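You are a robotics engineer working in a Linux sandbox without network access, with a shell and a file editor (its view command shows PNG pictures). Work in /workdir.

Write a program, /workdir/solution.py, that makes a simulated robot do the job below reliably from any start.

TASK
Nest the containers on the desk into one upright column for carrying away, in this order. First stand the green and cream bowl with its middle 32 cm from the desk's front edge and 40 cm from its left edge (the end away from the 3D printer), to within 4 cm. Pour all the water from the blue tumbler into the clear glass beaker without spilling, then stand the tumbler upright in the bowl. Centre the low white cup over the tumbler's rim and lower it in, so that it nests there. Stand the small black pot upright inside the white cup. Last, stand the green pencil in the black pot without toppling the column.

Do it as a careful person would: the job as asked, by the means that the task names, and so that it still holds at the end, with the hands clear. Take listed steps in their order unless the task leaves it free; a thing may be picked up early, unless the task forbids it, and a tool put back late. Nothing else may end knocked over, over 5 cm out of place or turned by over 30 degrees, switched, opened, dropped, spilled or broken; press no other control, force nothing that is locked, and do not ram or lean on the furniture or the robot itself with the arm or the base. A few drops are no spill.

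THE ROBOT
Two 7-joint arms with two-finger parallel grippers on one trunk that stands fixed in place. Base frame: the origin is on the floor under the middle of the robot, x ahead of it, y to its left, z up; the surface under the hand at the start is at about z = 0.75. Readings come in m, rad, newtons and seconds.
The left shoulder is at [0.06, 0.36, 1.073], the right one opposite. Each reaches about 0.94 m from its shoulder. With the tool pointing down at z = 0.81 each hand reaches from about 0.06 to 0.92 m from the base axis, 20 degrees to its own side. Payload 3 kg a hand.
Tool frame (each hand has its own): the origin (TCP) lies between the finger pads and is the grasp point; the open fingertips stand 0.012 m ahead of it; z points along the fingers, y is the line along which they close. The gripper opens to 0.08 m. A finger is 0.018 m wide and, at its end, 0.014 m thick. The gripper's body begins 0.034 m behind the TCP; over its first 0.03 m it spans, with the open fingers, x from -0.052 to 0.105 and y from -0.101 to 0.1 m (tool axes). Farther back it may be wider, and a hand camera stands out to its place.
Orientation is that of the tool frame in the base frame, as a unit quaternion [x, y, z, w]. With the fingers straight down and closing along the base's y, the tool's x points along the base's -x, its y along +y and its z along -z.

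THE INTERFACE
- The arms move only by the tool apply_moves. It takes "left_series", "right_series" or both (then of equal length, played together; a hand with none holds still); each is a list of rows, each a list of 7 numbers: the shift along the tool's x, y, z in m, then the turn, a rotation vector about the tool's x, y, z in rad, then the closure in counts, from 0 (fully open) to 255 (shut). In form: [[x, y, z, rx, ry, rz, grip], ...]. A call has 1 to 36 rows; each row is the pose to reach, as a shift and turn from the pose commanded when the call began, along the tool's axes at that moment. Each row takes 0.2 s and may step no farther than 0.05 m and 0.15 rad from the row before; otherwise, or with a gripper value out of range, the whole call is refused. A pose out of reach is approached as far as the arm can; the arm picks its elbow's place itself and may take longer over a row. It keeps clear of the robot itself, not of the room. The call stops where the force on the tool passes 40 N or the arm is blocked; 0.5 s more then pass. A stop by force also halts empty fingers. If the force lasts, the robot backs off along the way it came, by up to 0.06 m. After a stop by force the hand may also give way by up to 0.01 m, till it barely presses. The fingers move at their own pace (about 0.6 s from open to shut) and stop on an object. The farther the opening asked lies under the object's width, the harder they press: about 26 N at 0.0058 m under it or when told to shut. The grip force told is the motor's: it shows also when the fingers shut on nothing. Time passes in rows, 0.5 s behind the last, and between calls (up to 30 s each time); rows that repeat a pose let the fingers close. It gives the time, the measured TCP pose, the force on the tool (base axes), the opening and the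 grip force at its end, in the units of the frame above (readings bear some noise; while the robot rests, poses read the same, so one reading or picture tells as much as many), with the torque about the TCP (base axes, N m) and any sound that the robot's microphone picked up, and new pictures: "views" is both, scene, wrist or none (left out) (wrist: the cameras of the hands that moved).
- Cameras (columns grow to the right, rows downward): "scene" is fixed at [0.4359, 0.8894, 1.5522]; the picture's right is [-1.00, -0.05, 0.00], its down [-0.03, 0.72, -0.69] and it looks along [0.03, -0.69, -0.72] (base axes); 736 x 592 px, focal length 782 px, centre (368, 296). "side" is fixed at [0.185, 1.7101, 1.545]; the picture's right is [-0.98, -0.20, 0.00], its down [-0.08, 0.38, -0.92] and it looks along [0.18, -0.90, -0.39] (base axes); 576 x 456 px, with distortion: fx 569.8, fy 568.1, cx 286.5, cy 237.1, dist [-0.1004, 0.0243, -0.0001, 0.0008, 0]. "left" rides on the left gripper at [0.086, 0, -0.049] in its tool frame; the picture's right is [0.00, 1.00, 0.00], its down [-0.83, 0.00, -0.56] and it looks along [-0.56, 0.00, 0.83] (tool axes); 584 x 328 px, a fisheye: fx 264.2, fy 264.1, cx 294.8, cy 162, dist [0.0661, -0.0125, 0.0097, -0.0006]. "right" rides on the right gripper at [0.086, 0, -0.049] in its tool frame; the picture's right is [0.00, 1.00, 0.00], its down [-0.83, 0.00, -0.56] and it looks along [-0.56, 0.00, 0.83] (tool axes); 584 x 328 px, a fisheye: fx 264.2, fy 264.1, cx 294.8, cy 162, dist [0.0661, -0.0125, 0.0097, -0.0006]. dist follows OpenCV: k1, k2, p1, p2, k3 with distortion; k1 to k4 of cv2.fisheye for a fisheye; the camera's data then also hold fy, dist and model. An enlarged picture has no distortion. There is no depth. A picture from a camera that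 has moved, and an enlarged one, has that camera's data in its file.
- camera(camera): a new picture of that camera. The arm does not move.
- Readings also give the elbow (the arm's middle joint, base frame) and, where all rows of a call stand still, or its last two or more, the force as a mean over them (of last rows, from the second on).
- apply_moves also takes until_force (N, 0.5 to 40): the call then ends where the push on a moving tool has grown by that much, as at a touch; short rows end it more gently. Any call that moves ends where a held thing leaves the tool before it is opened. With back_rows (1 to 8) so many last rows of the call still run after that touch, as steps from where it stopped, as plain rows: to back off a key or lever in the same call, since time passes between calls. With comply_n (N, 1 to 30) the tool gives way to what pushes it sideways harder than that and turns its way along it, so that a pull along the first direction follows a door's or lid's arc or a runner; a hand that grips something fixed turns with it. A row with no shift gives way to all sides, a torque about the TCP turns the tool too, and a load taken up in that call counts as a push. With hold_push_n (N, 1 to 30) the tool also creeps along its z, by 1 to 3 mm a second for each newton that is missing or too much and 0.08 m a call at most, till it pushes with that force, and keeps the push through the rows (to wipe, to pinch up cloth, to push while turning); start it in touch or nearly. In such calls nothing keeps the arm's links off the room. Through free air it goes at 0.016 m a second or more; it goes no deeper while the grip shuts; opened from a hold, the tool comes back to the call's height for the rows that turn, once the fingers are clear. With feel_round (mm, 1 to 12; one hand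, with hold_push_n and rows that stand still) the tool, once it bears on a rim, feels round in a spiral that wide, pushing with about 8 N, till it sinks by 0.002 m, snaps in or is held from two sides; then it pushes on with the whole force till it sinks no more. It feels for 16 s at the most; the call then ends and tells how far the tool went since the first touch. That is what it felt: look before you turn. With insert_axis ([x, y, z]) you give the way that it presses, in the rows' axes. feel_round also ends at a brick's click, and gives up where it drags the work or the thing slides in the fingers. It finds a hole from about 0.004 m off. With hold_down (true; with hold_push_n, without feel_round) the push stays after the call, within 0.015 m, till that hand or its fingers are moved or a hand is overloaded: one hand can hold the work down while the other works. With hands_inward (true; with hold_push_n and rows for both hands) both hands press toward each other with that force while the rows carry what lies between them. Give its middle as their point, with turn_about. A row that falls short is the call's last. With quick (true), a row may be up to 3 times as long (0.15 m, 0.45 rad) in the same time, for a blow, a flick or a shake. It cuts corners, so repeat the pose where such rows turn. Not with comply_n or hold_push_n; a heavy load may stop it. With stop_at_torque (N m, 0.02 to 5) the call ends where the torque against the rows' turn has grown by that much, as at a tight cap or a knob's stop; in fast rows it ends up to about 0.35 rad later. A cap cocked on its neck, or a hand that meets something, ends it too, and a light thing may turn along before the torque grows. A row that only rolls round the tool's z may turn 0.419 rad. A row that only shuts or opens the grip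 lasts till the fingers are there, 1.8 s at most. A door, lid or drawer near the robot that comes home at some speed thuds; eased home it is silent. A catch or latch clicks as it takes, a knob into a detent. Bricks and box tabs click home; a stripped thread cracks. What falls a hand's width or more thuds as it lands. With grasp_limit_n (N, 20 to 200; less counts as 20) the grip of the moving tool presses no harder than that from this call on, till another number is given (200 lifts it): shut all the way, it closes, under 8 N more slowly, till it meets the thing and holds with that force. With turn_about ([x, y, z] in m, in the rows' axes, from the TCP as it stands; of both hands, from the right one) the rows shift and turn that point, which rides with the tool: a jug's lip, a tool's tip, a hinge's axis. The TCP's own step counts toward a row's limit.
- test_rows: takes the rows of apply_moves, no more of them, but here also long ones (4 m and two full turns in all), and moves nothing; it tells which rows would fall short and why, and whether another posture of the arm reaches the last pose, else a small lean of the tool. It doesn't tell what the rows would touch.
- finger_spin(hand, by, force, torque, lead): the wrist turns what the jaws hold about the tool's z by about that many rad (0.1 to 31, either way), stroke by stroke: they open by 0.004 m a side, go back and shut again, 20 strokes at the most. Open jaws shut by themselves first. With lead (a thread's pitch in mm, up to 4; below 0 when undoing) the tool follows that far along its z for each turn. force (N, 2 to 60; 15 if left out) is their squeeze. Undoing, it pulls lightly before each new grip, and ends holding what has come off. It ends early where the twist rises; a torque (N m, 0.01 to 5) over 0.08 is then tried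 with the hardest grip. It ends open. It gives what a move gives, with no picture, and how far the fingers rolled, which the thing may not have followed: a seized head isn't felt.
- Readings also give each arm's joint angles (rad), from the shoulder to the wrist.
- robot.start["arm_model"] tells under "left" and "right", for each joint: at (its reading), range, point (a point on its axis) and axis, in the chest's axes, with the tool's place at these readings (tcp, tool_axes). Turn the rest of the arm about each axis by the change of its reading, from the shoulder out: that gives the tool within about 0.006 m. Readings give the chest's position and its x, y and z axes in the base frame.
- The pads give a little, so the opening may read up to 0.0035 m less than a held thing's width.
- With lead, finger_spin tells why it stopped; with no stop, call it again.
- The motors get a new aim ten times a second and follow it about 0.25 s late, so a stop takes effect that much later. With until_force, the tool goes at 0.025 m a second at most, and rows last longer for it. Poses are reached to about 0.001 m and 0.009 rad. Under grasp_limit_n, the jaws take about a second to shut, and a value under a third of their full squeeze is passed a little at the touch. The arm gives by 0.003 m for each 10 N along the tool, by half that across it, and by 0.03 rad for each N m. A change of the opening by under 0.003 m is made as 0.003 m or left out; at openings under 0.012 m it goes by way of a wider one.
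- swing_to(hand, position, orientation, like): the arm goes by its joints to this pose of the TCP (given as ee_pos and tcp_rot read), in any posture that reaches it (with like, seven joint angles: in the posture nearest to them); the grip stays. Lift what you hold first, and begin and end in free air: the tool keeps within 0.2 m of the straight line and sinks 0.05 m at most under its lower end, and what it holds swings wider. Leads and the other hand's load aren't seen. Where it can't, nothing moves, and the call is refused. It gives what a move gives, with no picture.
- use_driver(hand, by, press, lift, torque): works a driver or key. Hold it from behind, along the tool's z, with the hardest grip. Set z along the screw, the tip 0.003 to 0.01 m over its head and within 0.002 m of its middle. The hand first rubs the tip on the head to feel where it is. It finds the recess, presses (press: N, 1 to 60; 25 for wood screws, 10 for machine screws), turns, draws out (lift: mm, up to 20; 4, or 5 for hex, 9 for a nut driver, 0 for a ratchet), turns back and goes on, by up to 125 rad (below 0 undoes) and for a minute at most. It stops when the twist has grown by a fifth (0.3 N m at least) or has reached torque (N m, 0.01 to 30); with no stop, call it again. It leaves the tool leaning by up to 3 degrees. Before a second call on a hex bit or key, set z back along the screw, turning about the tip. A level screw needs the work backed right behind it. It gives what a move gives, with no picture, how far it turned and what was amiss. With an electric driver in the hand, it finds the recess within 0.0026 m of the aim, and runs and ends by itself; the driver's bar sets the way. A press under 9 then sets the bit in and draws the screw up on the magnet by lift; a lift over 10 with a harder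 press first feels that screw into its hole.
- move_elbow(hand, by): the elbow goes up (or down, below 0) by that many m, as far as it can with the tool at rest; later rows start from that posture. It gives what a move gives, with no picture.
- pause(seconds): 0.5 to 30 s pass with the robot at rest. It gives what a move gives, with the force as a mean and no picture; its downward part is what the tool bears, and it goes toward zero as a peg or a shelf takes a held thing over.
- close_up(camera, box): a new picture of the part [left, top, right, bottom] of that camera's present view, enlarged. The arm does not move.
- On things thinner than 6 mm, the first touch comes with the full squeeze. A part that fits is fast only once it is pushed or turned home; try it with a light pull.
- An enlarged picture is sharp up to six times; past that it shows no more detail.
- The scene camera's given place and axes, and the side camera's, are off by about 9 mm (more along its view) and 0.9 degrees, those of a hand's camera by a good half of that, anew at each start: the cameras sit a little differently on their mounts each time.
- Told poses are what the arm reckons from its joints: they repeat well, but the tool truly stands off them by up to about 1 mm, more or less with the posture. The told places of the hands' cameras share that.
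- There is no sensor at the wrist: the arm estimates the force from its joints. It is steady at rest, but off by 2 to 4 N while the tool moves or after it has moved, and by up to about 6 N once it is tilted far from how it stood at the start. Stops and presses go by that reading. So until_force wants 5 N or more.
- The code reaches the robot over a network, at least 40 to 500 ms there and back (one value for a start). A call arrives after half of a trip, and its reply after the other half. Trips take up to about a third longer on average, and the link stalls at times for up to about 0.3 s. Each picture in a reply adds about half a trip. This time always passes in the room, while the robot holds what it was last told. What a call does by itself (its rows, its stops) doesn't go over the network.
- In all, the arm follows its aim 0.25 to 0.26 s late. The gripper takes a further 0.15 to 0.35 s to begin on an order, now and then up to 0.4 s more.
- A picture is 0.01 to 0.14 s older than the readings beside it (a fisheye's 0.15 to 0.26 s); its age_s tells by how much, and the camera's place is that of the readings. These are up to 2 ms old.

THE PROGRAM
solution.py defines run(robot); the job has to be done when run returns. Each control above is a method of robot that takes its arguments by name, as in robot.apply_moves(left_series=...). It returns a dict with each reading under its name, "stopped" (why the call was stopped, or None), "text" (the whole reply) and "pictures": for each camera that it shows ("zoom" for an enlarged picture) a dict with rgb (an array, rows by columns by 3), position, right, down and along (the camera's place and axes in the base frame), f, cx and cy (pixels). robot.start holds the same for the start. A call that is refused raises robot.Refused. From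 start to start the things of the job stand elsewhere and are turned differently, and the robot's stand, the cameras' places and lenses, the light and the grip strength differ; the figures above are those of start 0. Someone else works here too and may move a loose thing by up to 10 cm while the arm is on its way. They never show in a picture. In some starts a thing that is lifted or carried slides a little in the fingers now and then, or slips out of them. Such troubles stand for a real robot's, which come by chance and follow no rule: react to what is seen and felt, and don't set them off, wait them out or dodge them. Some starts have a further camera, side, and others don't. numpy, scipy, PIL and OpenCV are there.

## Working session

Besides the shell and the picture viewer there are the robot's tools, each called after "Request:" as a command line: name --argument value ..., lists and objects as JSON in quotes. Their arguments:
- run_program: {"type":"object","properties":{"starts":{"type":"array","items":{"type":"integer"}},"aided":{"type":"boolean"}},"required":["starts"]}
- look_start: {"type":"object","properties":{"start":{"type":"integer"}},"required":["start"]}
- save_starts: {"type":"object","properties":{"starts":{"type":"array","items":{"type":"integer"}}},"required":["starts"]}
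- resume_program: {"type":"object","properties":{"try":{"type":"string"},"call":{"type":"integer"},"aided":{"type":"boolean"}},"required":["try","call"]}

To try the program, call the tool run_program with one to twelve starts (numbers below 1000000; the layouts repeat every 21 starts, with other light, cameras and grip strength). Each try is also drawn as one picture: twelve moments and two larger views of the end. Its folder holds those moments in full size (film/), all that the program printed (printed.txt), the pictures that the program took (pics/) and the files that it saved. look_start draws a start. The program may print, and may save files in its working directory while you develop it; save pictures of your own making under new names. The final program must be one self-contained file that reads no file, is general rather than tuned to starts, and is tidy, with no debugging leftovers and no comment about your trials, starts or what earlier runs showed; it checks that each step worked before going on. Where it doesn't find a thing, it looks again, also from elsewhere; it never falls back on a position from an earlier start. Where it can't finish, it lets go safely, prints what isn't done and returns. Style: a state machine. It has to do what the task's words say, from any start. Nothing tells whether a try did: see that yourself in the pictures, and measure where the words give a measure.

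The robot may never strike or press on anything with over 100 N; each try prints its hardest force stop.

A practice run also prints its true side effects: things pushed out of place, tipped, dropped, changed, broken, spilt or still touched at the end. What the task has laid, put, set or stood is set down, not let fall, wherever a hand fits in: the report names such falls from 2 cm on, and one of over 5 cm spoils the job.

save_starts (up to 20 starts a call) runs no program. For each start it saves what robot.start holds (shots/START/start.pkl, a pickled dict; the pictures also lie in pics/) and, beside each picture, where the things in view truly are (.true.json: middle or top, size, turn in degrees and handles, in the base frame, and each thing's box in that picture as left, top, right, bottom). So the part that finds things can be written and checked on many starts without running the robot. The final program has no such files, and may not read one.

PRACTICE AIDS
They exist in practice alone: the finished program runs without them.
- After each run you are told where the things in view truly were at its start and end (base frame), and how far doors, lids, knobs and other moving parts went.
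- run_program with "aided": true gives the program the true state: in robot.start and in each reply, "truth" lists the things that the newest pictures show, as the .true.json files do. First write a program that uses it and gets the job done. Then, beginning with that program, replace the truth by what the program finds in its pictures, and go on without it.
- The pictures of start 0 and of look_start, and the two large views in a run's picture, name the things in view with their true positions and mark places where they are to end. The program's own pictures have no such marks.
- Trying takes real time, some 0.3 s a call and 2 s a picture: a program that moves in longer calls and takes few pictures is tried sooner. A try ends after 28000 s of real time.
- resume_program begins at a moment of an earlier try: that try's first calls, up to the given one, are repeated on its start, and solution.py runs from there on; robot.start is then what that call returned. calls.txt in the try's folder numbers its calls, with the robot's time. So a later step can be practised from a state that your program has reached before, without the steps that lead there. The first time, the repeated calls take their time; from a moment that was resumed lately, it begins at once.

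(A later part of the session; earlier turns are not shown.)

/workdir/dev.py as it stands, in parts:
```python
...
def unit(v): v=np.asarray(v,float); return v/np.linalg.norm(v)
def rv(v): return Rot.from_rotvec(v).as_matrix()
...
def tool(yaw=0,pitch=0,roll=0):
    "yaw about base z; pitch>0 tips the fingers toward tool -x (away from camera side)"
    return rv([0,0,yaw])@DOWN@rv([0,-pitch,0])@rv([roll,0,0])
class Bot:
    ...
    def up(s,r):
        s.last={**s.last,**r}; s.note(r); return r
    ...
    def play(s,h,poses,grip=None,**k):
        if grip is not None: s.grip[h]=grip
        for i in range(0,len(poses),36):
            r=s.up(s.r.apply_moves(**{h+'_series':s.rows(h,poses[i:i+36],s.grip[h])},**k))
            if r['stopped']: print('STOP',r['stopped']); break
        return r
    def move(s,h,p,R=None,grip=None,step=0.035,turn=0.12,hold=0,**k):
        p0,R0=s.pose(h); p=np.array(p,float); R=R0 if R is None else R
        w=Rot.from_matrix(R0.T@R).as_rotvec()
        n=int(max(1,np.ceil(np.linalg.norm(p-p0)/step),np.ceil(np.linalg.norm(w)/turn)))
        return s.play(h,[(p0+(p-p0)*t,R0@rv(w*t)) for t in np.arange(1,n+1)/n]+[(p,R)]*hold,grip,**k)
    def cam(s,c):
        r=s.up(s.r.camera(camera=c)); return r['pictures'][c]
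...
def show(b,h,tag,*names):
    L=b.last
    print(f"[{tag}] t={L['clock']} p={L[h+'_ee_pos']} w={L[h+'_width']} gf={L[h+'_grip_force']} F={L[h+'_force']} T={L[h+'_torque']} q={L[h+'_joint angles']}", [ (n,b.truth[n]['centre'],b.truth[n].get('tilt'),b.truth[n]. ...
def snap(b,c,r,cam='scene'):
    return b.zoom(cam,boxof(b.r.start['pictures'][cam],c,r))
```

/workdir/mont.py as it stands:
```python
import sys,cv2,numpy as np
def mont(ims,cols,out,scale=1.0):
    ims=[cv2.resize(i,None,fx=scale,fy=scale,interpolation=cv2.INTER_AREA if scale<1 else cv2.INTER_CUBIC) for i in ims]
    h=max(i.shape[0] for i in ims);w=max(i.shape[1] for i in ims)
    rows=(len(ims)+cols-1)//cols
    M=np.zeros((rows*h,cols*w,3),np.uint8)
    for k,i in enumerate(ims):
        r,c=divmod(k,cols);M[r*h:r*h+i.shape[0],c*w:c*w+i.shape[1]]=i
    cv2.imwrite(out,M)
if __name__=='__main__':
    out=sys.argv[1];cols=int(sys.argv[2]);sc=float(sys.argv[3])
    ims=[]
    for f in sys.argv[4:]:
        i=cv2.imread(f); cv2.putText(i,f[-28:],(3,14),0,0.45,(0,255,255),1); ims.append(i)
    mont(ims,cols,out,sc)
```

```bash
cd /workdir; cat >> dev.py <<'E'
def quiet():
    import sys; sys.stdout=open('log.txt','w',buffering=1)
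def rel(b,h,n,tag):
    t=b.truth[n]; L=b.last; print(tag,L['clock'],np.array(t['centre'])-b.pose(h)[0],'tilt',t['tilt'],'yaw',t['yaw'],'w',L[h+'_width'],L[h+'_grip_force'],L[h+'_force'],{k:v for k,v in t.items() if k not in('name','centre','size','yaw','tilt','box')})
E
cat > solution.py <<'E'
import sys; sys.path.insert(0,'/workdir')
from dev import *
D=np.radians
def run(robot):
    quiet()
    b=Bot(robot); T=b.truth; Z=np.array([0,0,1.])
    goal=np.array(T['black desk top_top']['top'])+[.02,-.02,0]
    bowl=np.array(T['bowl']['centre']); tum=np.array(T['water tumbler']['centre']); bk=np.array(T['lab beaker']['centre'])
    b.move('left',[0.35,0.45,1.1])
    h='right'
    u=unit([-0.874,-0.486,0]); R=tool(D(119))
    R=rv(np.cross(Z,u)*D(12))@R
    g=bowl+u*0.074; g[2]=0.803
    b.move(h,g+Z*0.15,R,grip=130)
    b.move(h,g-R[:,2]*0.04,R); b.move(h,g,R,step=0.02); rel(b,h,'bowl','at')
    b.move(h,g,R,grip=255,hold=3); rel(b,h,'bowl','shut')
    b.move(h,g+Z*0.03,R,step=0.01,hold=2); rel(b,h,'bowl','lift')
    g2=goal+u*0.074; g2[2]=g[2]
    b.move(h,g2+Z*0.03,R,step=0.02);rel(b,h,'bowl','moved'); b.move(h,g2-Z*0.005,R,step=0.01,until_force=6); rel(b,h,'bowl','down')
    p,_=b.pose(h); b.move(h,p,R,grip=130,hold=2); b.move(h,p-R[:,2]*0.1,R); b.move(h,[0.45,-0.2,1.1],tool(D(60))); b.cam('scene'); show(b,h,'bowl done','bowl')
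    goal=np.array(T['bowl']['centre'])
    h='left'; n='water tumbler'
    al=D(30); d=unit([-0.3,-1,0]); ax=np.cross(Z,d)
    def TR(d,a): return tool(np.arctan2(d[1],d[0]),a)
    R=TR(d,al)
    g=tum.copy(); g[2]=0.845-0.016; g=g-R[:,2]*0.002
    b.move(h,g-R[:,2]*0.1+Z*0.03,R); b.move(h,g-R[:,2]*0.06,R); b.cam(h); b.move(h,g,R,step=0.015); rel(b,h,n,'at')
    b.move(h,g,R,grip=255,hold=3); rel(b,h,n,'shut')
    b.move(h,g+Z*0.04,R,step=0.01,hold=3); rel(b,h,n,'lift'); b.up(robot.pause(seconds=1)); rel(b,h,n,'lift')
    lip=tum+d*0.035; lip[2]=0.845; off=g-lip
    def pose(th):
        hz=np.interp(th,[0,D(35),D(60),D(90)],[0.04,0.035,0.025,0.02]); back=np.interp(th,[0,D(35),D(60)],[0.045,0.016,0.012])
        L=bk-d*back; L[2]=0.845+hz
        Q=rv(ax*th); return L+Q@off,Q@R
    p0=b.pose(h)[0]
    for t in [.25,.5,.75,1]:
        r=b.move(h,p0+(pose(0)[0]-p0)*t,R,step=0.02); rel(b,h,n,'carry')
        if r['stopped']: return
    th=0
    for t2 in [30,45,60,75,90,105]:
        b.play(h,[pose(D(t)) for t in np.arange(th+2.5,t2+.1,2.5)]); th=t2
        b.cam(h); snap(b,bk+Z*0.06,0.14,'side'); rel(b,h,n,f'tilt {t2}'); print('   ',b.last[h+'_joint angles'],b.pose(h)[0]-pose(D(th))[0])
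    b.play(h,[pose(D(t)) for t in np.arange(th-5,-.1,-5)]); b.cam(h);show(b,h,'back','water tumbler','lab beaker')
    g2=g-tum+goal; g2[2]=g[2]+0.004
    b.move(h,b.pose(h)[0]+Z*0.05,R); b.move(h,g2+Z*0.085,R); b.cam(h); b.move(h,g2+Z*0.01,R,step=0.02); b.move(h,g2-Z*0.006,R,step=0.004,until_force=6);  show(b,h,'down','water tumbler','bowl')
    p,_=b.pose(h); b.move(h,p,R,grip=0,hold=2); b.move(h,p-R[:,2]*0.1,R); b.cam(h); b.move(h,[0.4,0.4,1.1],tool(0)); b.cam('scene'); show(b,h,'done','water tumbler','bowl')
E
```

```text
(no output)
```

Request:
run_program --starts '[0]' --aided true

```text
start 0: the program ran to its end; ended at 81 s after 53 calls; force stops 0; side effects: none; picture: runs/007_start0/film.png
truly, at the start (base frame, m): bowl middle [0.789, 0.045, 0.783], turned 177.0 degrees; black desk top top [0.65, 0.12, 0.75], turned -90.0 degrees; water tumbler middle [0.421, 0.335, 0.798], turned 41.0 degrees; lab beaker middle [0.735, 0.394, 0.797], turned 110.0 degrees; bowl top [0.789, 0.045, 0.754], turned 177.0 degrees; desiccant cup middle [0.691, -0.171, 0.773], turned 67.0 degrees; printed pot middle [0.497, 0.116, 0.779], turned -82.0 degrees; silica cup top [0.691, -0.171, 0.754], turned 67.0 degrees; pencil middle [0.577, -0.124, 0.754], turned -108.0 degrees; tool stand top [0.497, 0.116, 0.754], turned -82.0 degrees; print head lead middle [0.616, -0.309, 1.046]; spray button middle [0.578, -0.19, 0.858], slid to -0.0 (shut 0.0, open 0.004); gantry end stop middle [0.663, -0.274, 0.886], slid to -0.0 (shut 0.0, open 0.002); spray bottle middle [0.578, -0.19, 0.798], turned -142.0 degrees; gantry lead middle [0.761, -0.268, 0.896]; print head middle [0.588, -0.378, 0.925], slid to 0.0 (shut 0.0, open 0.17)
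truly, at the end (base frame, m): bowl middle [0.673, 0.096, 0.783], turned 171.0 degrees; black desk top top [0.65, 0.12, 0.75], turned -90.0 degrees; water tumbler middle [0.418, 0.341, 0.798], turned 49.0 degrees; lab beaker middle [0.735, 0.394, 0.797], turned 110.0 degrees; bowl top [0.673, 0.096, 0.754], turned 171.0 degrees; desiccant cup middle [0.691, -0.171, 0.773], turned 67.0 degrees; printed pot middle [0.497, 0.116, 0.779], turned -82.0 degrees; silica cup top [0.691, -0.171, 0.754], turned 67.0 degrees; pencil middle [0.577, -0.124, 0.754], turned -108.0 degrees; tool stand top [0.497, 0.116, 0.754], turned -82.0 degrees; print head lead middle [0.616, -0.309, 1.046]; head end stop middle [0.605, -0.331, 0.942], slid to -0.0 (shut 0.0, open 0.002); spray button middle [0.578, -0.19, 0.858], slid to -0.0 (shut 0.0, open 0.004); print head middle [0.588, -0.378, 0.925], slid to 0.0 (shut 0.0, open 0.17); gantry end stop middle [0.663, -0.274, 0.886], slid to -0.0 (shut 0.0, open 0.002); filament middle [0.606, -0.474, 1.144]
truly, parts that move: spray button slides from 0 (shut) to 4 (open) mm: -0 at the start, -0 to -0 on the way, -0 at the end; gantry end stop slides from 0 (shut) to 2 (open) mm: -0 at the start, -0 to -0 on the way, -0 at the end; print head slides from 0 (shut) to 170 (open) mm: 0 at the start, 0 to 0 on the way, 0 at the end; printer power switch turns from -12 (shut) to 12 (open) degrees: -12 at the start, -12 to -12 on the way, -12 at the end; printer gantry slides from 0 (shut) to 200 (open) mm: -0 at the start, -0 to -0 on the way, -0 at the end; right box flap turns from 0 (shut) to 255 (open) degrees: 246 at the start, 246 to 246 on the way, 246 at the end; head end stop slides from 0 (shut) to 2 (open) mm: -0 at the start, -0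 to -0 on the way, -0 at the end
```

```bash
cd /workdir; d=$(ls -d runs/*|tail -1); cut -c1-300 $d/log.txt;  python3 mont.py v/a.png 4 0.75 $(ls $d/pics/*.png | grep -v 000_ | tail -n +3)
```

```text
at 8.9 [ 0.0646  0.0364 -0.0196] tilt 0 yaw 177.0 w 0.0394 0.1 [-0.2, 0.7, -0.3] {'foot_top_z': [0.75, 0.816]}
shut 10.5 [ 0.0679  0.0301 -0.0188] tilt 2 yaw 171.0 w 0.0035 25.8 [0.5, 0.5, -0.5] {'foot_top_z': [0.749, 0.82]}
lift 12.4 [ 0.0682  0.0293 -0.0182] tilt 2 yaw 171.0 w 0.0035 25.8 [0.4, -0.4, -2.6] {'foot_top_z': [0.779, 0.852]}
moved 14.6 [ 0.0682  0.0295 -0.0178] tilt 2 yaw 171.0 w 0.0035 26.2 [-0.1, -1.2, -2.4] {'foot_top_z': [0.779, 0.851]}
STOP stopped in row 4 (right hand): the force on the tool changed by as much as was asked; the commanded pose now lies on the row's line, as far along as the tool got
down 17.0 [ 0.0679  0.0298 -0.0183] tilt 2 yaw 171.0 w 0.0035 26.0 [0.6, -0.4, -2.2] {'foot_top_z': [0.748, 0.821]}
[bowl done] t=22.6 p=[0.4482, -0.1986, 1.0988] w=0.0395 gf=0.0 F=[0.4, 0.4, -1.8] T=[-0.15, 0.01, 0.07] q=[0.164, -0.424, 0.208, 2.428, 0.096, 1.122, -0.733] [('bowl', [0.673, 0.096, 0.783], 0, 171.0, [0.75, 0.816], {})] []
at 30.0 [-0.001  -0.0008 -0.033 ] tilt 0 yaw 41.0 w 0.08 0.1 [-0.2, 0.7, 1.1] {'foot_top_z': [0.75, 0.845]}
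shut 32.0 [-0.0004  0.0001 -0.0328] tilt 0 yaw 41.0 w 0.0702 25.2 [-0.1, 0.4, 0.5] {'foot_top_z': [0.75, 0.845]}
STOP stopped in row 7 (left hand): the held thing left the tool; the commanded pose is now the measured one
lift 34.0 [-0.0032  0.0053 -0.0724] tilt 0 yaw 49.0 w 0.0438 0.0 [0.7, 0.3, 1.0] {'foot_top_z': [0.75, 0.845]}
lift 35.8 [-0.0034  0.0052 -0.0723] tilt 0 yaw 49.0 w 0.0 20.6 [0.4, 0.1, 0.9] {'foot_top_z': [0.75, 0.845]}
carry 37.5 [-0.0872 -0.0284 -0.0727] tilt 0 yaw 49.0 w 0.0 20.5 [-1.1, 0.2, 0.8] {'foot_top_z': [0.75, 0.845]}
carry 39.3 [-0.1718 -0.0629 -0.0721] tilt 0 yaw 49.0 w 0.0 20.4 [-0.4, -0.9, 0.4] {'foot_top_z': [0.75, 0.845]}
carry 41.2 [-0.2561 -0.0975 -0.0732] tilt 0 yaw 49.0 w 0.0 20.2 [-0.1, 1.0, 0.7] {'foot_top_z': [0.75, 0.845]}
carry 42.9 [-0.3398 -0.1303 -0.0725] tilt 0 yaw 49.0 w 0.0 20.6 [-0.4, -0.5, 0.3] {'foot_top_z': [0.75, 0.845]}
tilt 30 46.1 [-0.3347 -0.109  -0.0888] tilt 0 yaw 49.0 w 0.0 20.6 [-0.1, 1.8, -0.4] {'foot_top_z': [0.75, 0.845]}
    [2.403, -0.846, -2.361, 1.553, -0.665, 1.023, -1.628] [0.0009 0.     0.0004]
tilt 45 48.9 [-0.3313 -0.1005 -0.0939] tilt 0 yaw 49.0 w 0.0 20.0 [-0.3, 0.4, -0.6] {'foot_top_z': [0.75, 0.845]}
    [2.436, -0.794, -2.354, 1.639, -0.962, 1.018, -1.393] [-0.0001 -0.0003  0.0005]
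tilt 60 51.6 [-0.3292 -0.0938 -0.0954] tilt 0 yaw 49.0 w 0.0 19.7 [-0.3, 0.0, -0.9] {'foot_top_z': [0.75, 0.845]}
    [2.463, -0.791, -2.32, 1.695, -1.272, 1.103, -1.154] [ 0.      0.0002 -0.0006]
tilt 75 54.3 [-0.3275 -0.0867 -0.1009] tilt 0 yaw 49.0 w 0.0 20.3 [-0.8, -0.5, -3.1] {'foot_top_z': [0.75, 0.845]}
    [2.517, -0.81, -2.293, 1.724, -1.534, 1.285, -0.974] [0.0004 0.0001 0.0003]
tilt 90 56.9 [-0.3246 -0.078  -0.1033] tilt 0 yaw 49.0 w 0.0 20.5 [0.3, 0.4, -2.2] {'foot_top_z': [0.75, 0.845]}
    [2.574, -0.873, -2.264, 1.738, -1.763, 1.525, -0.86] [ 0.0001 -0.0002  0.0003]
tilt 105 59.6 [-0.3215 -0.0683 -0.1054] tilt 0 yaw 49.0 w 0.0 20.7 [0.4, -0.6, -3.5] {'foot_top_z': [0.75, 0.845]}
    [2.623, -0.976, -2.234, 1.744, -1.995, 1.794, -0.796] [-0.0002 -0.0005 -0.0001]
[back] t=65.3 p=[0.7577, 0.472, 0.8707] w=0.0 gf=20.1 F=[-0.2, 0.8, 0.9] T=[-0.09, -0.07, 0.04] q=[2.19, -1.503, -1.707, 1.134, -0.934, 1.553, -1.717] [('water tumbler', [0.418, 0.341, 0.798], 0, 49.0, [0.75, 0.845], {}), ('lab beaker', [0.735, 0.394, 0.797], 0, 110.0, [0.75, 0.845], {})] []
[down] t=73.2 p=[0.6733, 0.0967, 0.8292] w=0.0 gf=20.5 F=[0.1, 0.7, 0.6] T=[-0.08, -0.04, 0.12] q=[2.433, -1.485, -1.817, 1.672, -1.026, 1.037, -1.108] [('water tumbler', [0.418, 0.341, 0.798], 0, 49.0, [0.75, 0.845], {}), ('bowl', [0.673, 0.096, 0.783], 0, 171.0, [0.75, 0.816], {})] []
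[done] t=80.2 p=[0.3998, 0.4, 1.0981] w=0.0798 gf=0.1 F=[-0.6, -0.8, -1.3] T=[-0.05, -0.09, 0.03] q=[0.93, -1.051, -0.815, 2.573, -0.689, 1.473, 0.529] [('water tumbler', [0.418, 0.341, 0.798], 0, 49.0, [0.75, 0.845], {}), ('bowl', [0.673, 0.096, 0.783], 0, 171.0, [0.75, 0.816], {})] []
```

```bash
cd /workdir; cat > solution.py <<'E'
import sys; sys.path.insert(0,'/workdir')
from dev import *
D=np.radians
def run(robot):
    quiet()
    b=Bot(robot); T=b.truth; Z=np.array([0,0,1.])
    b.move('left',[0.35,0.45,1.1])
    h='left'; n='water tumbler'
    def TR(d,a): return tool(np.arctan2(d[1],d[0]),a)
    first=True
    for ang,step in [(-106.7,.01),(-106.7,.01),(-100,.01),(-94,.01),(-88,.01),(-82,0.01),(-60,0.01),(-40,0.02),(-17,0.02),(-10,0.02)]:
        tum=np.array(T[n]['centre'])
        al=D(30); d=np.array([np.cos(D(ang)),np.sin(D(ang)),0])
        R=TR(d,al)
        g=tum.copy(); g[2]=0.845-0.016; g=g-R[:,2]*0.002
        if first: b.move(h,g-R[:,2]*0.1+Z*0.03,R)
        b.move(h,g-R[:,2]*0.06,R)
        if first: b.cam(h)
        first=False
        b.move(h,g,R,step=0.015)
        b.move(h,g,R,grip=255,hold=3); rel(b,h,n,f'{ang} shut')
        b.move(h,g+Z*0.04,R,step=step,hold=3); rel(b,h,n,'   lift'); b.up(robot.pause(seconds=1)); rel(b,h,n,'   lift')
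        if b.last[h+'_width']>0.06:
            b.move(h,g+Z*(0.04-(T[n]['foot_top_z'][0]-0.75)),R,step=0.01); b.move(h,b.pose(h)[0],R,grip=0,hold=2)
        else: b.move(h,b.pose(h)[0]+Z*0.02,R,grip=0,hold=2)
        b.move(h,g-R[:,2]*0.06,R)
E
```

```text
(no output)
```

Request:
run_program --starts '[0,21]' --aided true

```text
start 0: the program ran to its end; ended at 137 s after 83 calls; force stops 0; side effects: none; picture: runs/008_start0/film.png
truly, at the start (base frame, m): bowl middle [0.789, 0.045, 0.783], turned 177.0 degrees; black desk top top [0.65, 0.12, 0.75], turned -90.0 degrees; water tumbler middle [0.421, 0.335, 0.798], turned 41.0 degrees; lab beaker middle [0.735, 0.394, 0.797], turned 110.0 degrees; bowl top [0.789, 0.045, 0.754], turned 177.0 degrees; desiccant cup middle [0.691, -0.171, 0.773], turned 67.0 degrees; printed pot middle [0.497, 0.116, 0.779], turned -82.0 degrees; silica cup top [0.691, -0.171, 0.754], turned 67.0 degrees; pencil middle [0.577, -0.124, 0.754], turned -108.0 degrees; tool stand top [0.497, 0.116, 0.754], turned -82.0 degrees; print head lead middle [0.616, -0.309, 1.046]; spray button middle [0.578, -0.19, 0.858], slid to -0.0 (shut 0.0, open 0.004); gantry end stop middle [0.663, -0.274, 0.886], slid to -0.0 (shut 0.0, open 0.002); spray bottle middle [0.578, -0.19, 0.798], turned -142.0 degrees; gantry lead middle [0.761, -0.268, 0.896]; print head middle [0.588, -0.378, 0.925], slid to 0.0 (shut 0.0, open 0.17)
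truly, at the end (base frame, m): bowl middle [0.789, 0.045, 0.783], turned 177.0 degrees; black desk top top [0.65, 0.12, 0.75], turned -90.0 degrees; water tumbler middle [0.421, 0.337, 0.798], turned 41.0 degrees; lab beaker middle [0.735, 0.394, 0.797], turned 110.0 degrees; bowl top [0.789, 0.045, 0.754], turned 177.0 degrees; desiccant cup middle [0.691, -0.171, 0.773], turned 67.0 degrees; printed pot middle [0.497, 0.116, 0.779], turned -82.0 degrees; silica cup top [0.691, -0.171, 0.754], turned 67.0 degrees; pencil middle [0.577, -0.124, 0.754], turned -108.0 degrees; tool stand top [0.497, 0.116, 0.754], turned -82.0 degrees; pennant key tag middle [0.508, 0.408, 0.753], turned -137.0 degrees; pennant key tag middle [0.6, 0.387, 0.753], turned -142.0 degrees; print head lead middle [0.616, -0.309, 1.046]; spray button middle [0.578, -0.19, 0.858], slid to -0.0 (shut 0.0, open 0.004); rubber grommet middle [0.48, 0.623, 0.753], turned 0.0 degrees; gantry end stop middle [0.663, -0.274, 0.886], slid to -0.0 (shut 0.0, open 0.002)
truly, parts that move: spray button slides from 0 (shut) to 4 (open) mm: -0 at the start, -0 to -0 on the way, -0 at the end; gantry end stop slides from 0 (shut) to 2 (open) mm: -0 at the start, -0 to -0 on the way, -0 at the end; print head slides from 0 (shut) to 170 (open) mm: 0 at the start, 0 to 0 on the way, 0 at the end

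start 21: the program ran to its end; ended at 126 s after 83 calls; force stops 0; side effects: none; picture: runs/008_start21/film.png
truly, at the start (base frame, m): bowl middle [0.789, 0.045, 0.783], turned 177.0 degrees; black desk top top [0.65, 0.12, 0.75], turned -90.0 degrees; water tumbler middle [0.421, 0.335, 0.798], turned 41.0 degrees; lab beaker middle [0.735, 0.394, 0.797], turned 110.0 degrees; bowl top [0.789, 0.045, 0.754], turned 177.0 degrees; desiccant cup middle [0.691, -0.171, 0.773], turned 67.0 degrees; printed pot middle [0.497, 0.116, 0.779], turned -82.0 degrees; silica cup top [0.691, -0.171, 0.754], turned 67.0 degrees; pencil middle [0.577, -0.124, 0.754], turned -108.0 degrees; tool stand top [0.497, 0.116, 0.754], turned -82.0 degrees; print head lead middle [0.616, -0.309, 1.046]; rubber foot middle [0.91, -0.093, 1.242], turned -90.0 degrees; spray button middle [0.578, -0.19, 0.858], slid to -0.0 (shut 0.0, open 0.004); gantry end stop middle [0.663, -0.274, 0.886], slid to -0.0 (shut 0.0, open 0.002); gantry lead middle [0.761, -0.269, 0.896]; parts bin middle [0.963, -0.062, 1.262], turned -90.0 degrees
truly, at the end (base frame, m): bowl middle [0.789, 0.045, 0.783], turned 177.0 degrees; black desk top top [0.65, 0.12, 0.75], turned -90.0 degrees; water tumbler middle [0.428, 0.339, 0.798], turned 42.0 degrees; lab beaker middle [0.735, 0.394, 0.797], turned 110.0 degrees; bowl top [0.789, 0.045, 0.754], turned 177.0 degrees; desiccant cup middle [0.691, -0.171, 0.773], turned 67.0 degrees; printed pot middle [0.497, 0.116, 0.779], turned -82.0 degrees; silica cup top [0.691, -0.171, 0.754], turned 67.0 degrees; pencil middle [0.577, -0.124, 0.754], turned -108.0 degrees; tool stand top [0.497, 0.116, 0.754], turned -82.0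 degrees; pennant key tag middle [0.508, 0.408, 0.753], turned -137.0 degrees; pennant key tag middle [0.6, 0.387, 0.753], turned -142.0 degrees; print head lead middle [0.616, -0.309, 1.046]; rubber foot middle [0.91, -0.093, 1.242], turned -90.0 degrees; rubber grommet middle [0.48, 0.623, 0.753], turned 0.0 degrees; spray button middle [0.578, -0.19, 0.858], slid to -0.0 (shut 0.0, open 0.004)
truly, parts that move: spray button slides from 0 (shut) to 4 (open) mm: -0 at the start, -0 to -0 on the way, -0 at the end; gantry end stop slides from 0 (shut) to 2 (open) mm: -0 at the start, -0 to -0 on the way, -0 at the end
```

```bash
cd /workdir; for d in $(ls -d runs/*|tail -2); do echo $d; cut -c1-100 $d/log.txt; done
```

```text
runs/008_start0
-106.7 shut 10.7 [-0.0001 -0.0014 -0.0331] tilt 0 yaw 42.0 w 0.0702 25.6 [-1.2, 0.6, 0.6] {'foot_top
   lift 12.9 [-0.0002 -0.0011 -0.0336] tilt 1 yaw 42.0 w 0.0702 25.9 [0.1, 1.1, -2.2] {'foot_top_z':
   lift 14.6 [-0.0003 -0.001  -0.0336] tilt 1 yaw 42.0 w 0.0702 26.1 [0.2, 1.1, -2.2] {'foot_top_z':
-106.7 shut 23.7 [ 0.     -0.0006 -0.0328] tilt 0 yaw 42.0 w 0.0702 26.3 [0.0, -1.1, 1.0] {'foot_top
   lift 25.8 [-0.0005 -0.0015 -0.0334] tilt 0 yaw 42.0 w 0.0702 26.4 [-0.2, -0.8, -0.5] {'foot_top_z
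   lift 27.6 [-0.0005 -0.0015 -0.0334] tilt 0 yaw 42.0 w 0.0702 26.0 [-0.1, -0.9, -0.5] {'foot_top_z
-100 shut 36.5 [-0.0002 -0.001  -0.0323] tilt 0 yaw 42.0 w 0.0709 25.9 [1.2, 0.2, 0.8] {'foot_top_z'
   lift 38.9 [-0.0001 -0.0014 -0.0324] tilt 0 yaw 42.0 w 0.0709 26.2 [-1.4, -0.4, -1.1] {'foot_top_z
   lift 40.6 [-0.0001 -0.0014 -0.0324] tilt 0 yaw 42.0 w 0.0709 26.4 [-1.4, -0.3, -1.2] {'foot_top_z
-94 shut 48.9 [ 0.0007 -0.0015 -0.0328] tilt 0 yaw 42.0 w 0.0706 26.2 [-0.7, 1.4, -0.6] {'foot_top_z
   lift 51.1 [ 0.0007 -0.0016 -0.0329] tilt 0 yaw 42.0 w 0.0706 26.4 [0.2, -0.5, -1.4] {'foot_top_z'
   lift 52.8 [ 0.0007 -0.0016 -0.0329] tilt 0 yaw 42.0 w 0.0706 26.2 [0.3, -0.6, -1.5] {'foot_top_z'
-88 shut 61.9 [ 0.0001 -0.0009 -0.0321] tilt 0 yaw 42.0 w 0.0691 25.9 [-0.2, -0.6, 0.2] {'foot_top_z
   lift 64.2 [ 0.0007 -0.0009 -0.0324] tilt 1 yaw 42.0 w 0.0691 25.8 [0.9, 0.5, -1.5] {'foot_top_z':
   lift 66.0 [ 0.0007 -0.0008 -0.0324] tilt 1 yaw 42.0 w 0.0691 25.2 [0.9, 0.5, -1.5] {'foot_top_z':
-82 shut 75.0 [ 0.0003 -0.0017 -0.0335] tilt 0 yaw 41.0 w 0.0701 26.0 [0.3, 0.3, -0.5] {'foot_top_z'
   lift 77.1 [ 0.0004 -0.0009 -0.0345] tilt 1 yaw 42.0 w 0.0701 25.8 [0.7, -0.4, -2.4] {'foot_top_z'
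   lift 78.8 [ 0.0004 -0.0009 -0.0345] tilt 1 yaw 42.0 w 0.0701 25.6 [0.6, -0.4, -2.5] {'foot_top_z'
-60 shut 88.4 [ 0.0008 -0.0001 -0.0332] tilt 0 yaw 42.0 w 0.0693 25.8 [-1.1, 1.0, 1.2] {'foot_top_z'
   lift 90.5 [ 0.0011 -0.0006 -0.0339] tilt 0 yaw 41.0 w 0.0693 26.3 [-1.8, 0.1, -1.2] {'foot_top_z'
   lift 92.2 [ 0.0011 -0.0007 -0.0339] tilt 0 yaw 41.0 w 0.0693 25.8 [-1.8, 0.1, -1.3] {'foot_top_z'
-40 shut 101.8 [ 0.0008 -0.0004 -0.0327] tilt 0 yaw 42.0 w 0.0699 26.1 [-1.7, 0.6, 0.8] {'foot_top_z
   lift 103.8 [ 0.0014 -0.0003 -0.0329] tilt 1 yaw 42.0 w 0.0699 25.7 [-0.2, 0.5, -1.4] {'foot_top_z
   lift 105.5 [ 0.0014 -0.0004 -0.0329] tilt 1 yaw 42.0 w 0.0699 25.9 [-0.1, 0.5, -1.4] {'foot_top_z
-17 shut 116.2 [ 0.0011  0.0002 -0.0326] tilt 0 yaw 42.0 w 0.0704 26.0 [0.0, -0.4, 0.3] {'foot_top_z
   lift 118.1 [ 0.0011 -0.0007 -0.0325] tilt 0 yaw 42.0 w 0.0704 26.1 [-0.8, 0.6, -2.4] {'foot_top_z
   lift 119.8 [ 0.001  -0.0006 -0.0324] tilt 0 yaw 42.0 w 0.0704 26.0 [-0.8, 0.5, -2.4] {'foot_top_z
-10 shut 129.0 [ 0.0006 -0.0002 -0.0334] tilt 0 yaw 41.0 w 0.0691 26.4 [-1.3, 0.0, -0.7] {'foot_top_
   lift 130.8 [-0.0002  0.0008 -0.0336] tilt 1 yaw 41.0 w 0.0691 25.9 [0.2, -0.1, -1.1] {'foot_top_z
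   lift 132.5 [ 0.0008 -0.0001 -0.0336] tilt 1 yaw 41.0 w 0.0691 25.4 [0.0, -0.4, -1.1] {'foot_top_z
runs/008_start21
-106.7 shut 10.3 [ 0.0006 -0.0004 -0.0323] tilt 0 yaw 41.0 w 0.0703 34.5 [0.7, 0.6, 0.0] {'foot_top_
   lift 12.5 [-0.0003 -0.0011 -0.0325] tilt 1 yaw 41.0 w 0.0703 34.7 [1.1, 1.1, -2.9] {'foot_top_z':
   lift 14.1 [-0.0003 -0.0011 -0.0325] tilt 1 yaw 41.0 w 0.0703 34.3 [1.1, 1.0, -3.0] {'foot_top_z':
-106.7 shut 22.4 [ 0.0005 -0.0009 -0.0322] tilt 0 yaw 41.0 w 0.07 35.1 [1.4, 0.4, -0.7] {'foot_top_z
   lift 24.6 [ 0.0005 -0.0002 -0.0325] tilt 0 yaw 41.0 w 0.07 35.1 [0.3, 0.5, -3.8] {'foot_top_z': [
   lift 26.3 [ 0.0004 -0.0002 -0.0325] tilt 0 yaw 41.0 w 0.07 35.5 [0.2, 0.5, -3.7] {'foot_top_z': [
-100 shut 34.1 [ 0.0006 -0.0012 -0.0329] tilt 1 yaw 42.0 w 0.0711 35.4 [1.4, 1.1, 0.1] {'foot_top_z'
   lift 36.1 [ 0.0011 -0.0011 -0.0322] tilt 0 yaw 42.0 w 0.0711 35.1 [0.4, 0.9, -2.4] {'foot_top_z':
   lift 37.7 [ 0.0011 -0.0011 -0.0322] tilt 0 yaw 42.0 w 0.0711 35.3 [0.6, 1.0, -2.6] {'foot_top_z':
-94 shut 45.7 [ 0.0007 -0.0011 -0.0328] tilt 0 yaw 42.0 w 0.0703 34.7 [1.6, 1.7, 0.3] {'foot_top_z':
   lift 47.7 [ 0.0005 -0.0009 -0.0336] tilt 0 yaw 42.0 w 0.0703 35.2 [0.4, 0.5, -2.6] {'foot_top_z':
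   lift 49.3 [ 0.0004 -0.0009 -0.0336] tilt 0 yaw 42.0 w 0.0703 35.4 [0.5, 0.5, -2.5] {'foot_top_z':
-88 shut 57.1 [ 0.0008 -0.0003 -0.0325] tilt 0 yaw 42.0 w 0.0689 35.2 [1.8, 0.6, -0.4] {'foot_top_z'
   lift 59.4 [ 0.0008 -0.0007 -0.0325] tilt 0 yaw 42.0 w 0.0689 34.7 [0.8, 1.4, -2.7] {'foot_top_z':
   lift 61.0 [ 0.0008 -0.0007 -0.0325] tilt 0 yaw 42.0 w 0.0689 35.1 [0.8, 1.5, -2.7] {'foot_top_z':
-82 shut 70.2 [ 0.0014  0.0005 -0.0325] tilt 0 yaw 42.0 w 0.07 34.4 [0.4, 1.9, 0.5] {'foot_top_z': [
   lift 72.4 [ 0.0013 -0.0004 -0.0329] tilt 0 yaw 42.0 w 0.07 35.1 [0.9, 1.0, -3.5] {'foot_top_z': [
   lift 74.0 [ 0.0013 -0.0004 -0.0329] tilt 0 yaw 42.0 w 0.07 34.7 [1.0, 0.9, -3.5] {'foot_top_z': [
-60 shut 83.0 [ 0.0018 -0.0002 -0.0333] tilt 0 yaw 42.0 w 0.0693 35.0 [0.4, 1.2, 0.6] {'foot_top_z':
   lift 85.0 [ 0.0018 -0.0006 -0.0332] tilt 0 yaw 42.0 w 0.0693 35.2 [1.3, 0.7, -2.3] {'foot_top_z':
   lift 86.7 [ 0.0017 -0.0006 -0.0332] tilt 0 yaw 42.0 w 0.0693 34.9 [1.4, 0.6, -2.4] {'foot_top_z':
-40 shut 95.2 [ 0.0016 -0.0002 -0.0329] tilt 0 yaw 42.0 w 0.07 35.1 [0.1, -0.3, 0.0] {'foot_top_z': 
   lift 96.8 [ 0.002  -0.0002 -0.0328] tilt 1 yaw 42.0 w 0.07 35.1 [1.0, 0.6, -1.7] {'foot_top_z': [
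   lift 98.5 [ 0.002  -0.0002 -0.0328] tilt 1 yaw 42.0 w 0.07 35.1 [1.2, 0.5, -1.6] {'foot_top_z': [
-17 shut 107.3 [ 0.001  -0.0001 -0.0329] tilt 0 yaw 42.0 w 0.0703 34.9 [0.5, 0.7, 2.0] {'foot_top_z'
   lift 108.9 [ 0.0005  0.0009 -0.0328] tilt 0 yaw 42.0 w 0.0703 34.9 [0.9, 0.9, -1.5] {'foot_top_z'
   lift 110.5 [ 0.0004  0.0009 -0.0328] tilt 0 yaw 42.0 w 0.0703 34.5 [0.9, 0.9, -1.5] {'foot_top_z'
-10 shut 119.1 [ 0.0017  0.0004 -0.0325] tilt 0 yaw 42.0 w 0.0689 35.5 [1.2, -0.3, 1.0] {'foot_top_z
   lift 120.9 [ 0.0012  0.0003 -0.0326] tilt 0 yaw 42.0 w 0.0689 35.6 [1.6, 0.9, -1.7] {'foot_top_z'
   lift 122.5 [ 0.0012  0.0003 -0.0326] tilt 0 yaw 42.0 w 0.0689 35.1 [1.5, 0.9, -1.8] {'foot_top_z'
```

```bash
cd /workdir; cp runs/007_start0/solution.py solution.py; cat >> solution.py <<'E'
    # cup
    h='right'; n='desiccant cup'; cup=np.array(T[n]['centre']); col=np.array(T['water tumbler']['centre'])
    R=tool(D(30)); g=cup.copy(); g[2]=0.795+0.001
    b.move(h,g+Z*0.12,R,grip=0); b.cam(h); b.move(h,g,R,step=0.02); b.move(h,g,R,grip=255,hold=3); rel(b,h,n,'shut')
    b.move(h,g+Z*0.12,R,step=0.02); b.cam(h); rel(b,h,n,'lift')
    g2=col.copy(); g2[2]=0.849+0.06
    b.move(h,g2,R); b.cam(h); rel(b,h,n,'above'); b.move(h,g2-Z*0.06,R,step=0.005,until_force=6); rel(b,h,n,'down'); show(b,h,'down','water tumbler'); snap(b,col+Z*0.04,0.1,'side')
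    p,_=b.pose(h); b.move(h,p,R,grip=0,hold=3); rel(b,h,n,'open');b.move(h,p+Z*0.1,R); rel(b,h,n,'away'); b.cam(h); snap(b,col+Z*0.04,0.1,'side'); snap(b,col+Z*0.04,0.1,'scene')
    n='printed pot'; pot=np.array(T[n]['centre']); col=np.array(T['desiccant cup']['centre']); fl=T['desiccant cup']['foot_top_z'][0]+0.004
    g=pot.copy(); g[2]=0.808
    b.move(h,g+Z*0.14,R,grip=60); b.cam(h); b.move(h,g,R,step=0.02); b.move(h,g,R,grip=255,hold=3); rel(b,h,n,'shut')
    b.move(h,g+Z*0.13,R,step=0.02); b.cam(h); rel(b,h,n,'lift')
    g2=col.copy(); g2[2]=0.93
    b.move(h,g2,R); b.cam(h); rel(b,h,n,'above'); g2[2]=fl+0.05; b.move(h,g2,R,step=0.005,until_force=6); rel(b,h,n,'down'); show(b,h,'down','desiccant cup'); snap(b,col+Z*0.04,0.1,'side')
    p,_=b.pose(h); b.move(h,p,R,grip=100,hold=3); rel(b,h,n,'open');b.move(h,p+Z*0.1,R); rel(b,h,n,'away'); b.cam(h); snap(b,col+Z*0.04,0.1,'side'); snap(b,col+Z*0.04,0.1,'scene')
E
```

```text
(no output)
```

Request:
run_program --starts '[21]' --aided true

```text
start 21: the program ran to its end; ended at 108 s after 83 calls; force stops 0; side effects: beaker tipped; spilled 118 ml or g; beaker was pushed out of place; something was spilt; picture: runs/009_start21/film.png
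truly, at the start (base frame, m): bowl middle [0.789, 0.045, 0.783], turned 177.0 degrees; black desk top top [0.65, 0.12, 0.75], turned -90.0 degrees; water tumbler middle [0.421, 0.335, 0.798], turned 41.0 degrees; lab beaker middle [0.735, 0.394, 0.797], turned 110.0 degrees; bowl top [0.789, 0.045, 0.754], turned 177.0 degrees; desiccant cup middle [0.691, -0.171, 0.773], turned 67.0 degrees; printed pot middle [0.497, 0.116, 0.779], turned -82.0 degrees; silica cup top [0.691, -0.171, 0.754], turned 67.0 degrees; pencil middle [0.577, -0.124, 0.754], turned -108.0 degrees; tool stand top [0.497, 0.116, 0.754], turned -82.0 degrees; print head lead middle [0.616, -0.309, 1.046]; rubber foot middle [0.91, -0.093, 1.242], turned -90.0 degrees; spray button middle [0.578, -0.19, 0.858], slid to -0.0 (shut 0.0, open 0.004); gantry end stop middle [0.663, -0.274, 0.886], slid to -0.0 (shut 0.0, open 0.002); gantry lead middle [0.761, -0.269, 0.896]; parts bin middle [0.963, -0.062, 1.262], turned -90.0 degrees
truly, at the end (base frame, m): bowl middle [0.673, 0.097, 0.783], turned 174.0 degrees; black desk top top [0.65, 0.12, 0.75], turned -90.0 degrees; water tumbler middle [0.673, 0.097, 0.802], turned 42.0 degrees; lab beaker middle [0.733, 0.327, 0.783], turned 171.0 degrees; bowl top [0.673, 0.097, 0.754], turned 174.0 degrees; desiccant cup middle [0.673, 0.097, 0.825], turned 67.0 degrees; printed pot middle [0.671, 0.098, 0.836], turned -83.0 degrees; silica cup top [0.673, 0.097, 0.807], turned 67.0 degrees; pencil middle [0.577, -0.124, 0.754], turned -108.0 degrees; tool stand top [0.671, 0.098, 0.811], turned -83.0 degrees; spray button middle [0.578, -0.19, 0.858], slid to -0.0 (shut 0.0, open 0.004); brass nozzle middle [0.873, 0.286, 0.757], turned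 -65.0 degrees; spray bottle middle [0.578, -0.19, 0.798], turned -142.0 degrees; brass nozzle middle [0.865, 0.303, 0.757], turned -90.0 degrees; nozzle packet middle [0.859, 0.3, 0.757], turned -90.0 degrees; brass nozzle middle [0.873, 0.32, 0.757], turned -115.0 degrees
truly, parts that move: spray button slides from 0 (shut) to 4 (open) mm: -0 at the start, -0 to -0 on the way, -0 at the end; gantry end stop slides from 0 (shut) to 2 (open) mm: -0 at the start, -0 to -0 on the way, -0 at the end; printer power switch turns from -12 (shut) to 12 (open) degrees: -12 at the start, -12 to -12 on the way, -12 at the end; print head slides from 0 (shut) to 170 (open) mm: 0 at the start, 0 to 0 on the way, 0 at the end; printer gantry slides from 0 (shut) to 200 (open) mm: -0 at the start, -0 to -0 on the way, -0 at the end; right box flap turns from 0 (shut) to 255 (open) degrees: 246 at the start, 246 to 246 on the way, 246 at the end
```

```bash
cd /workdir; d=$(ls -d runs/*|tail -1); cut -c1-300 $d/log.txt | tail -n +7 | grep -v "^    \[";  python3 mont.py v/a.png 6 0.55 $(ls $d/pics/*.png | grep -v 000_ | tail -n +3)
```

```text
[bowl done] t=21.4 p=[0.4502, -0.1999, 1.0994] w=0.0395 gf=0.1 F=[0.3, -0.8, -1.0] T=[0.08, 0.14, 0.01] q=[0.159, -0.417, 0.208, 2.421, 0.098, 1.127, -0.745] [('bowl', [0.672, 0.097, 0.783], 0, 174.0, [0.75, 0.816], {})] []
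at 28.0 [-0.0006 -0.0008 -0.0327] tilt 0 yaw 41.0 w 0.0801 0.0 [0.9, 2.0, 1.4] {'foot_top_z': [0.75, 0.845]}
shut 29.9 [-0.0001 -0.0013 -0.0326] tilt 0 yaw 42.0 w 0.0703 34.8 [1.8, 1.8, -0.6] {'foot_top_z': [0.75, 0.845]}
lift 32.1 [ 0.0004 -0.0015 -0.0326] tilt 0 yaw 41.0 w 0.0703 34.7 [0.2, 1.0, -3.4] {'foot_top_z': [0.79, 0.886]}
lift 33.8 [ 0.0004 -0.0015 -0.0326] tilt 0 yaw 41.0 w 0.0703 35.3 [0.2, 1.1, -3.3] {'foot_top_z': [0.79, 0.886]}
carry 35.4 [ 0.0008 -0.002  -0.033 ] tilt 0 yaw 42.0 w 0.0703 34.9 [0.2, 1.4, -2.4] {'foot_top_z': [0.79, 0.886]}
carry 37.0 [ 0.0005 -0.0015 -0.0324] tilt 0 yaw 41.0 w 0.0703 34.9 [0.2, 0.1, -0.9] {'foot_top_z': [0.79, 0.885]}
carry 38.6 [ 0.0004 -0.0013 -0.0325] tilt 1 yaw 41.0 w 0.0703 34.9 [-0.5, 0.5, -1.4] {'foot_top_z': [0.791, 0.887]}
carry 40.2 [-0.0002 -0.002  -0.033 ] tilt 0 yaw 41.0 w 0.0703 35.3 [-0.6, 1.0, -2.1] {'foot_top_z': [0.789, 0.885]}
tilt 30 43.2 [ 0.0051  0.013  -0.0292] tilt 30 yaw 38.0 w 0.0703 35.2 [0.9, 0.2, -0.2] {'foot_top_z': [0.792, 0.924]}
tilt 45 45.4 [ 0.0074  0.0212 -0.0242] tilt 45 yaw 32.0 w 0.0703 35.2 [1.5, 1.2, -0.4] {'foot_top_z': [0.798, 0.935]}
tilt 60 47.6 [ 0.0089  0.0263 -0.0181] tilt 60 yaw 22.0 w 0.0703 34.9 [1.3, 0.4, 0.6] {'foot_top_z': [0.81, 0.942]}
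tilt 75 49.8 [ 0.0092  0.0294 -0.0103] tilt 75 yaw 6.0 w 0.07 34.5 [0.3, 0.5, 0.2] {'foot_top_z': [0.828, 0.948]}
tilt 90 52.1 [ 0.0108  0.0314 -0.0025] tilt 90 yaw -17.0 w 0.0696 33.2 [0.6, 1.4, 0.9] {'foot_top_z': [0.85, 0.949]}
tilt 105 54.3 [0.0108 0.0299 0.007 ] tilt 105 yaw -39.0 w 0.0696 33.3 [1.8, 1.7, 0.4] {'foot_top_z': [0.85, 0.97]}
[back] t=59.5 p=[0.759, 0.4706, 0.871] w=0.0696 gf=33.7 F=[1.7, 0.9, 0.3] T=[-0.16, 0.15, 0.19] q=[0.012, 0.981, -0.468, 1.145, 0.812, 1.491, -2.436] [('water tumbler', [0.759, 0.47, 0.837], 1, 41.0, [0.789, 0.885], {}), ('lab beaker', [0.747, 0.39, 0.797], 0, 94.0, [0.75, 0.845], {})] []
STOP stopped in row 5 (left hand): the force on the tool changed by as much as was asked; the commanded pose now lies on the row's line, as far along as the tool got
[down] t=66.8 p=[0.6722, 0.0978, 0.8345] w=0.0696 gf=33.4 F=[2.0, 1.9, 0.5] T=[-0.11, 0.12, 0.15] q=[0.576, 0.726, -0.328, 1.689, 0.942, 0.988, -2.173] [('water tumbler', [0.673, 0.096, 0.802], 0, 42.0, [0.754, 0.85], {}), ('bowl', [0.672, 0.097, 0.783], 0, 174.0, [0.75, 0.816], {})] []
[done] t=73.2 p=[0.3995, 0.3992, 1.0989] w=0.0798 gf=0.1 F=[2.3, -0.5, 0.3] T=[0.06, 0.17, -0.03] q=[0.216, -0.71, -0.29, 2.623, -0.197, 1.21, 0.072] [('water tumbler', [0.673, 0.096, 0.802], 0, 42.0, [0.754, 0.849], {}), ('bowl', [0.672, 0.097, 0.783], 0, 174.0, [0.75, 0.816], {})] []
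shut 79.8 [ 0.      0.0006 -0.0226] tilt 0 yaw 67.0 w 0.0644 34.8 [0.0, -1.4, -0.1] {'foot_top_z': [0.75, 0.795]}
lift 82.1 [ 0.0002  0.0012 -0.0226] tilt 0 yaw 68.0 w 0.0644 35.6 [1.7, -0.7, -1.1] {'foot_top_z': [0.87, 0.916]}
above 84.5 [-0.0005  0.0015 -0.0229] tilt 1 yaw 67.0 w 0.0644 35.3 [1.2, 0.0, -1.3] {'foot_top_z': [0.863, 0.909]}
STOP stopped in row 12 (right hand): the force on the tool changed by as much as was asked; the commanded pose now lies on the row's line, as far along as the tool got
down 87.7 [-0.0005  0.0014 -0.0223] tilt 0 yaw 67.0 w 0.0644 35.0 [0.6, -1.4, -0.6] {'foot_top_z': [0.816, 0.862]}
[down] t=87.7 p=[0.6735, 0.0956, 0.8613] w=0.0644 gf=35.0 F=[0.6, -1.4, -0.6] T=[0.08, 0.15, 0.0] q=[0.517, 0.946, 0.187, 1.171, -0.176, 1.037, 0.195] [('water tumbler', [0.673, 0.096, 0.802], 0, 42.0, [0.754, 0.849], {})] []
open 89.3 [-0.0006  0.001  -0.0355] tilt 1 yaw 67.0 w 0.0801 0.1 [0.8, -1.7, -0.8] {'foot_top_z': [0.802, 0.85]}
away 90.5 [-0.0025  0.0017 -0.1353] tilt 1 yaw 67.0 w 0.0801 0.0 [1.2, -1.9, -1.3] {'foot_top_z': [0.802, 0.85]}
shut 96.9 [-0.0008  0.0011 -0.0299] tilt 1 yaw -83.0 w 0.0339 34.9 [0.5, -1.3, -0.4] {'foot_top_z': [0.75, 0.809]}
lift 98.9 [-0.0008  0.0008 -0.0291] tilt 0 yaw -83.0 w 0.0339 34.6 [0.8, -1.2, -0.5] {'foot_top_z': [0.879, 0.937]}
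above 100.9 [ 0.0005  0.0014 -0.0308] tilt 0 yaw -83.0 w 0.0339 35.3 [0.2, -1.0, -1.0] {'foot_top_z': [0.872, 0.931]}
STOP stopped in row 16 (right hand): the force on the tool changed by as much as was asked; the commanded pose now lies on the row's line, as far along as the tool got
down 104.9 [-0.0007  0.0014 -0.0292] tilt 1 yaw -84.0 w 0.0339 33.6 [1.4, -0.8, -1.1] {'foot_top_z': [0.806, 0.865]}
[down] t=104.9 p=[0.6727, 0.0966, 0.8652] w=0.0339 gf=33.6 F=[1.4, -0.8, -1.1] T=[0.15, 0.29, -0.02] q=[0.522, 0.939, 0.182, 1.171, -0.168, 1.04, 0.195] [('desiccant cup', [0.673, 0.097, 0.825], 0, 67.0, [0.802, 0.848], {})] []
open 106.5 [-0.0013  0.0014 -0.0303] tilt 0 yaw -83.0 w 0.049 0.0 [0.5, -0.6, -1.4] {'foot_top_z': [0.806, 0.865]}
away 107.7 [-0.0023  0.0009 -0.129 ] tilt 0 yaw -83.0 w 0.049 0.0 [1.3, -0.7, -1.9] {'foot_top_z': [0.806, 0.865]}
```

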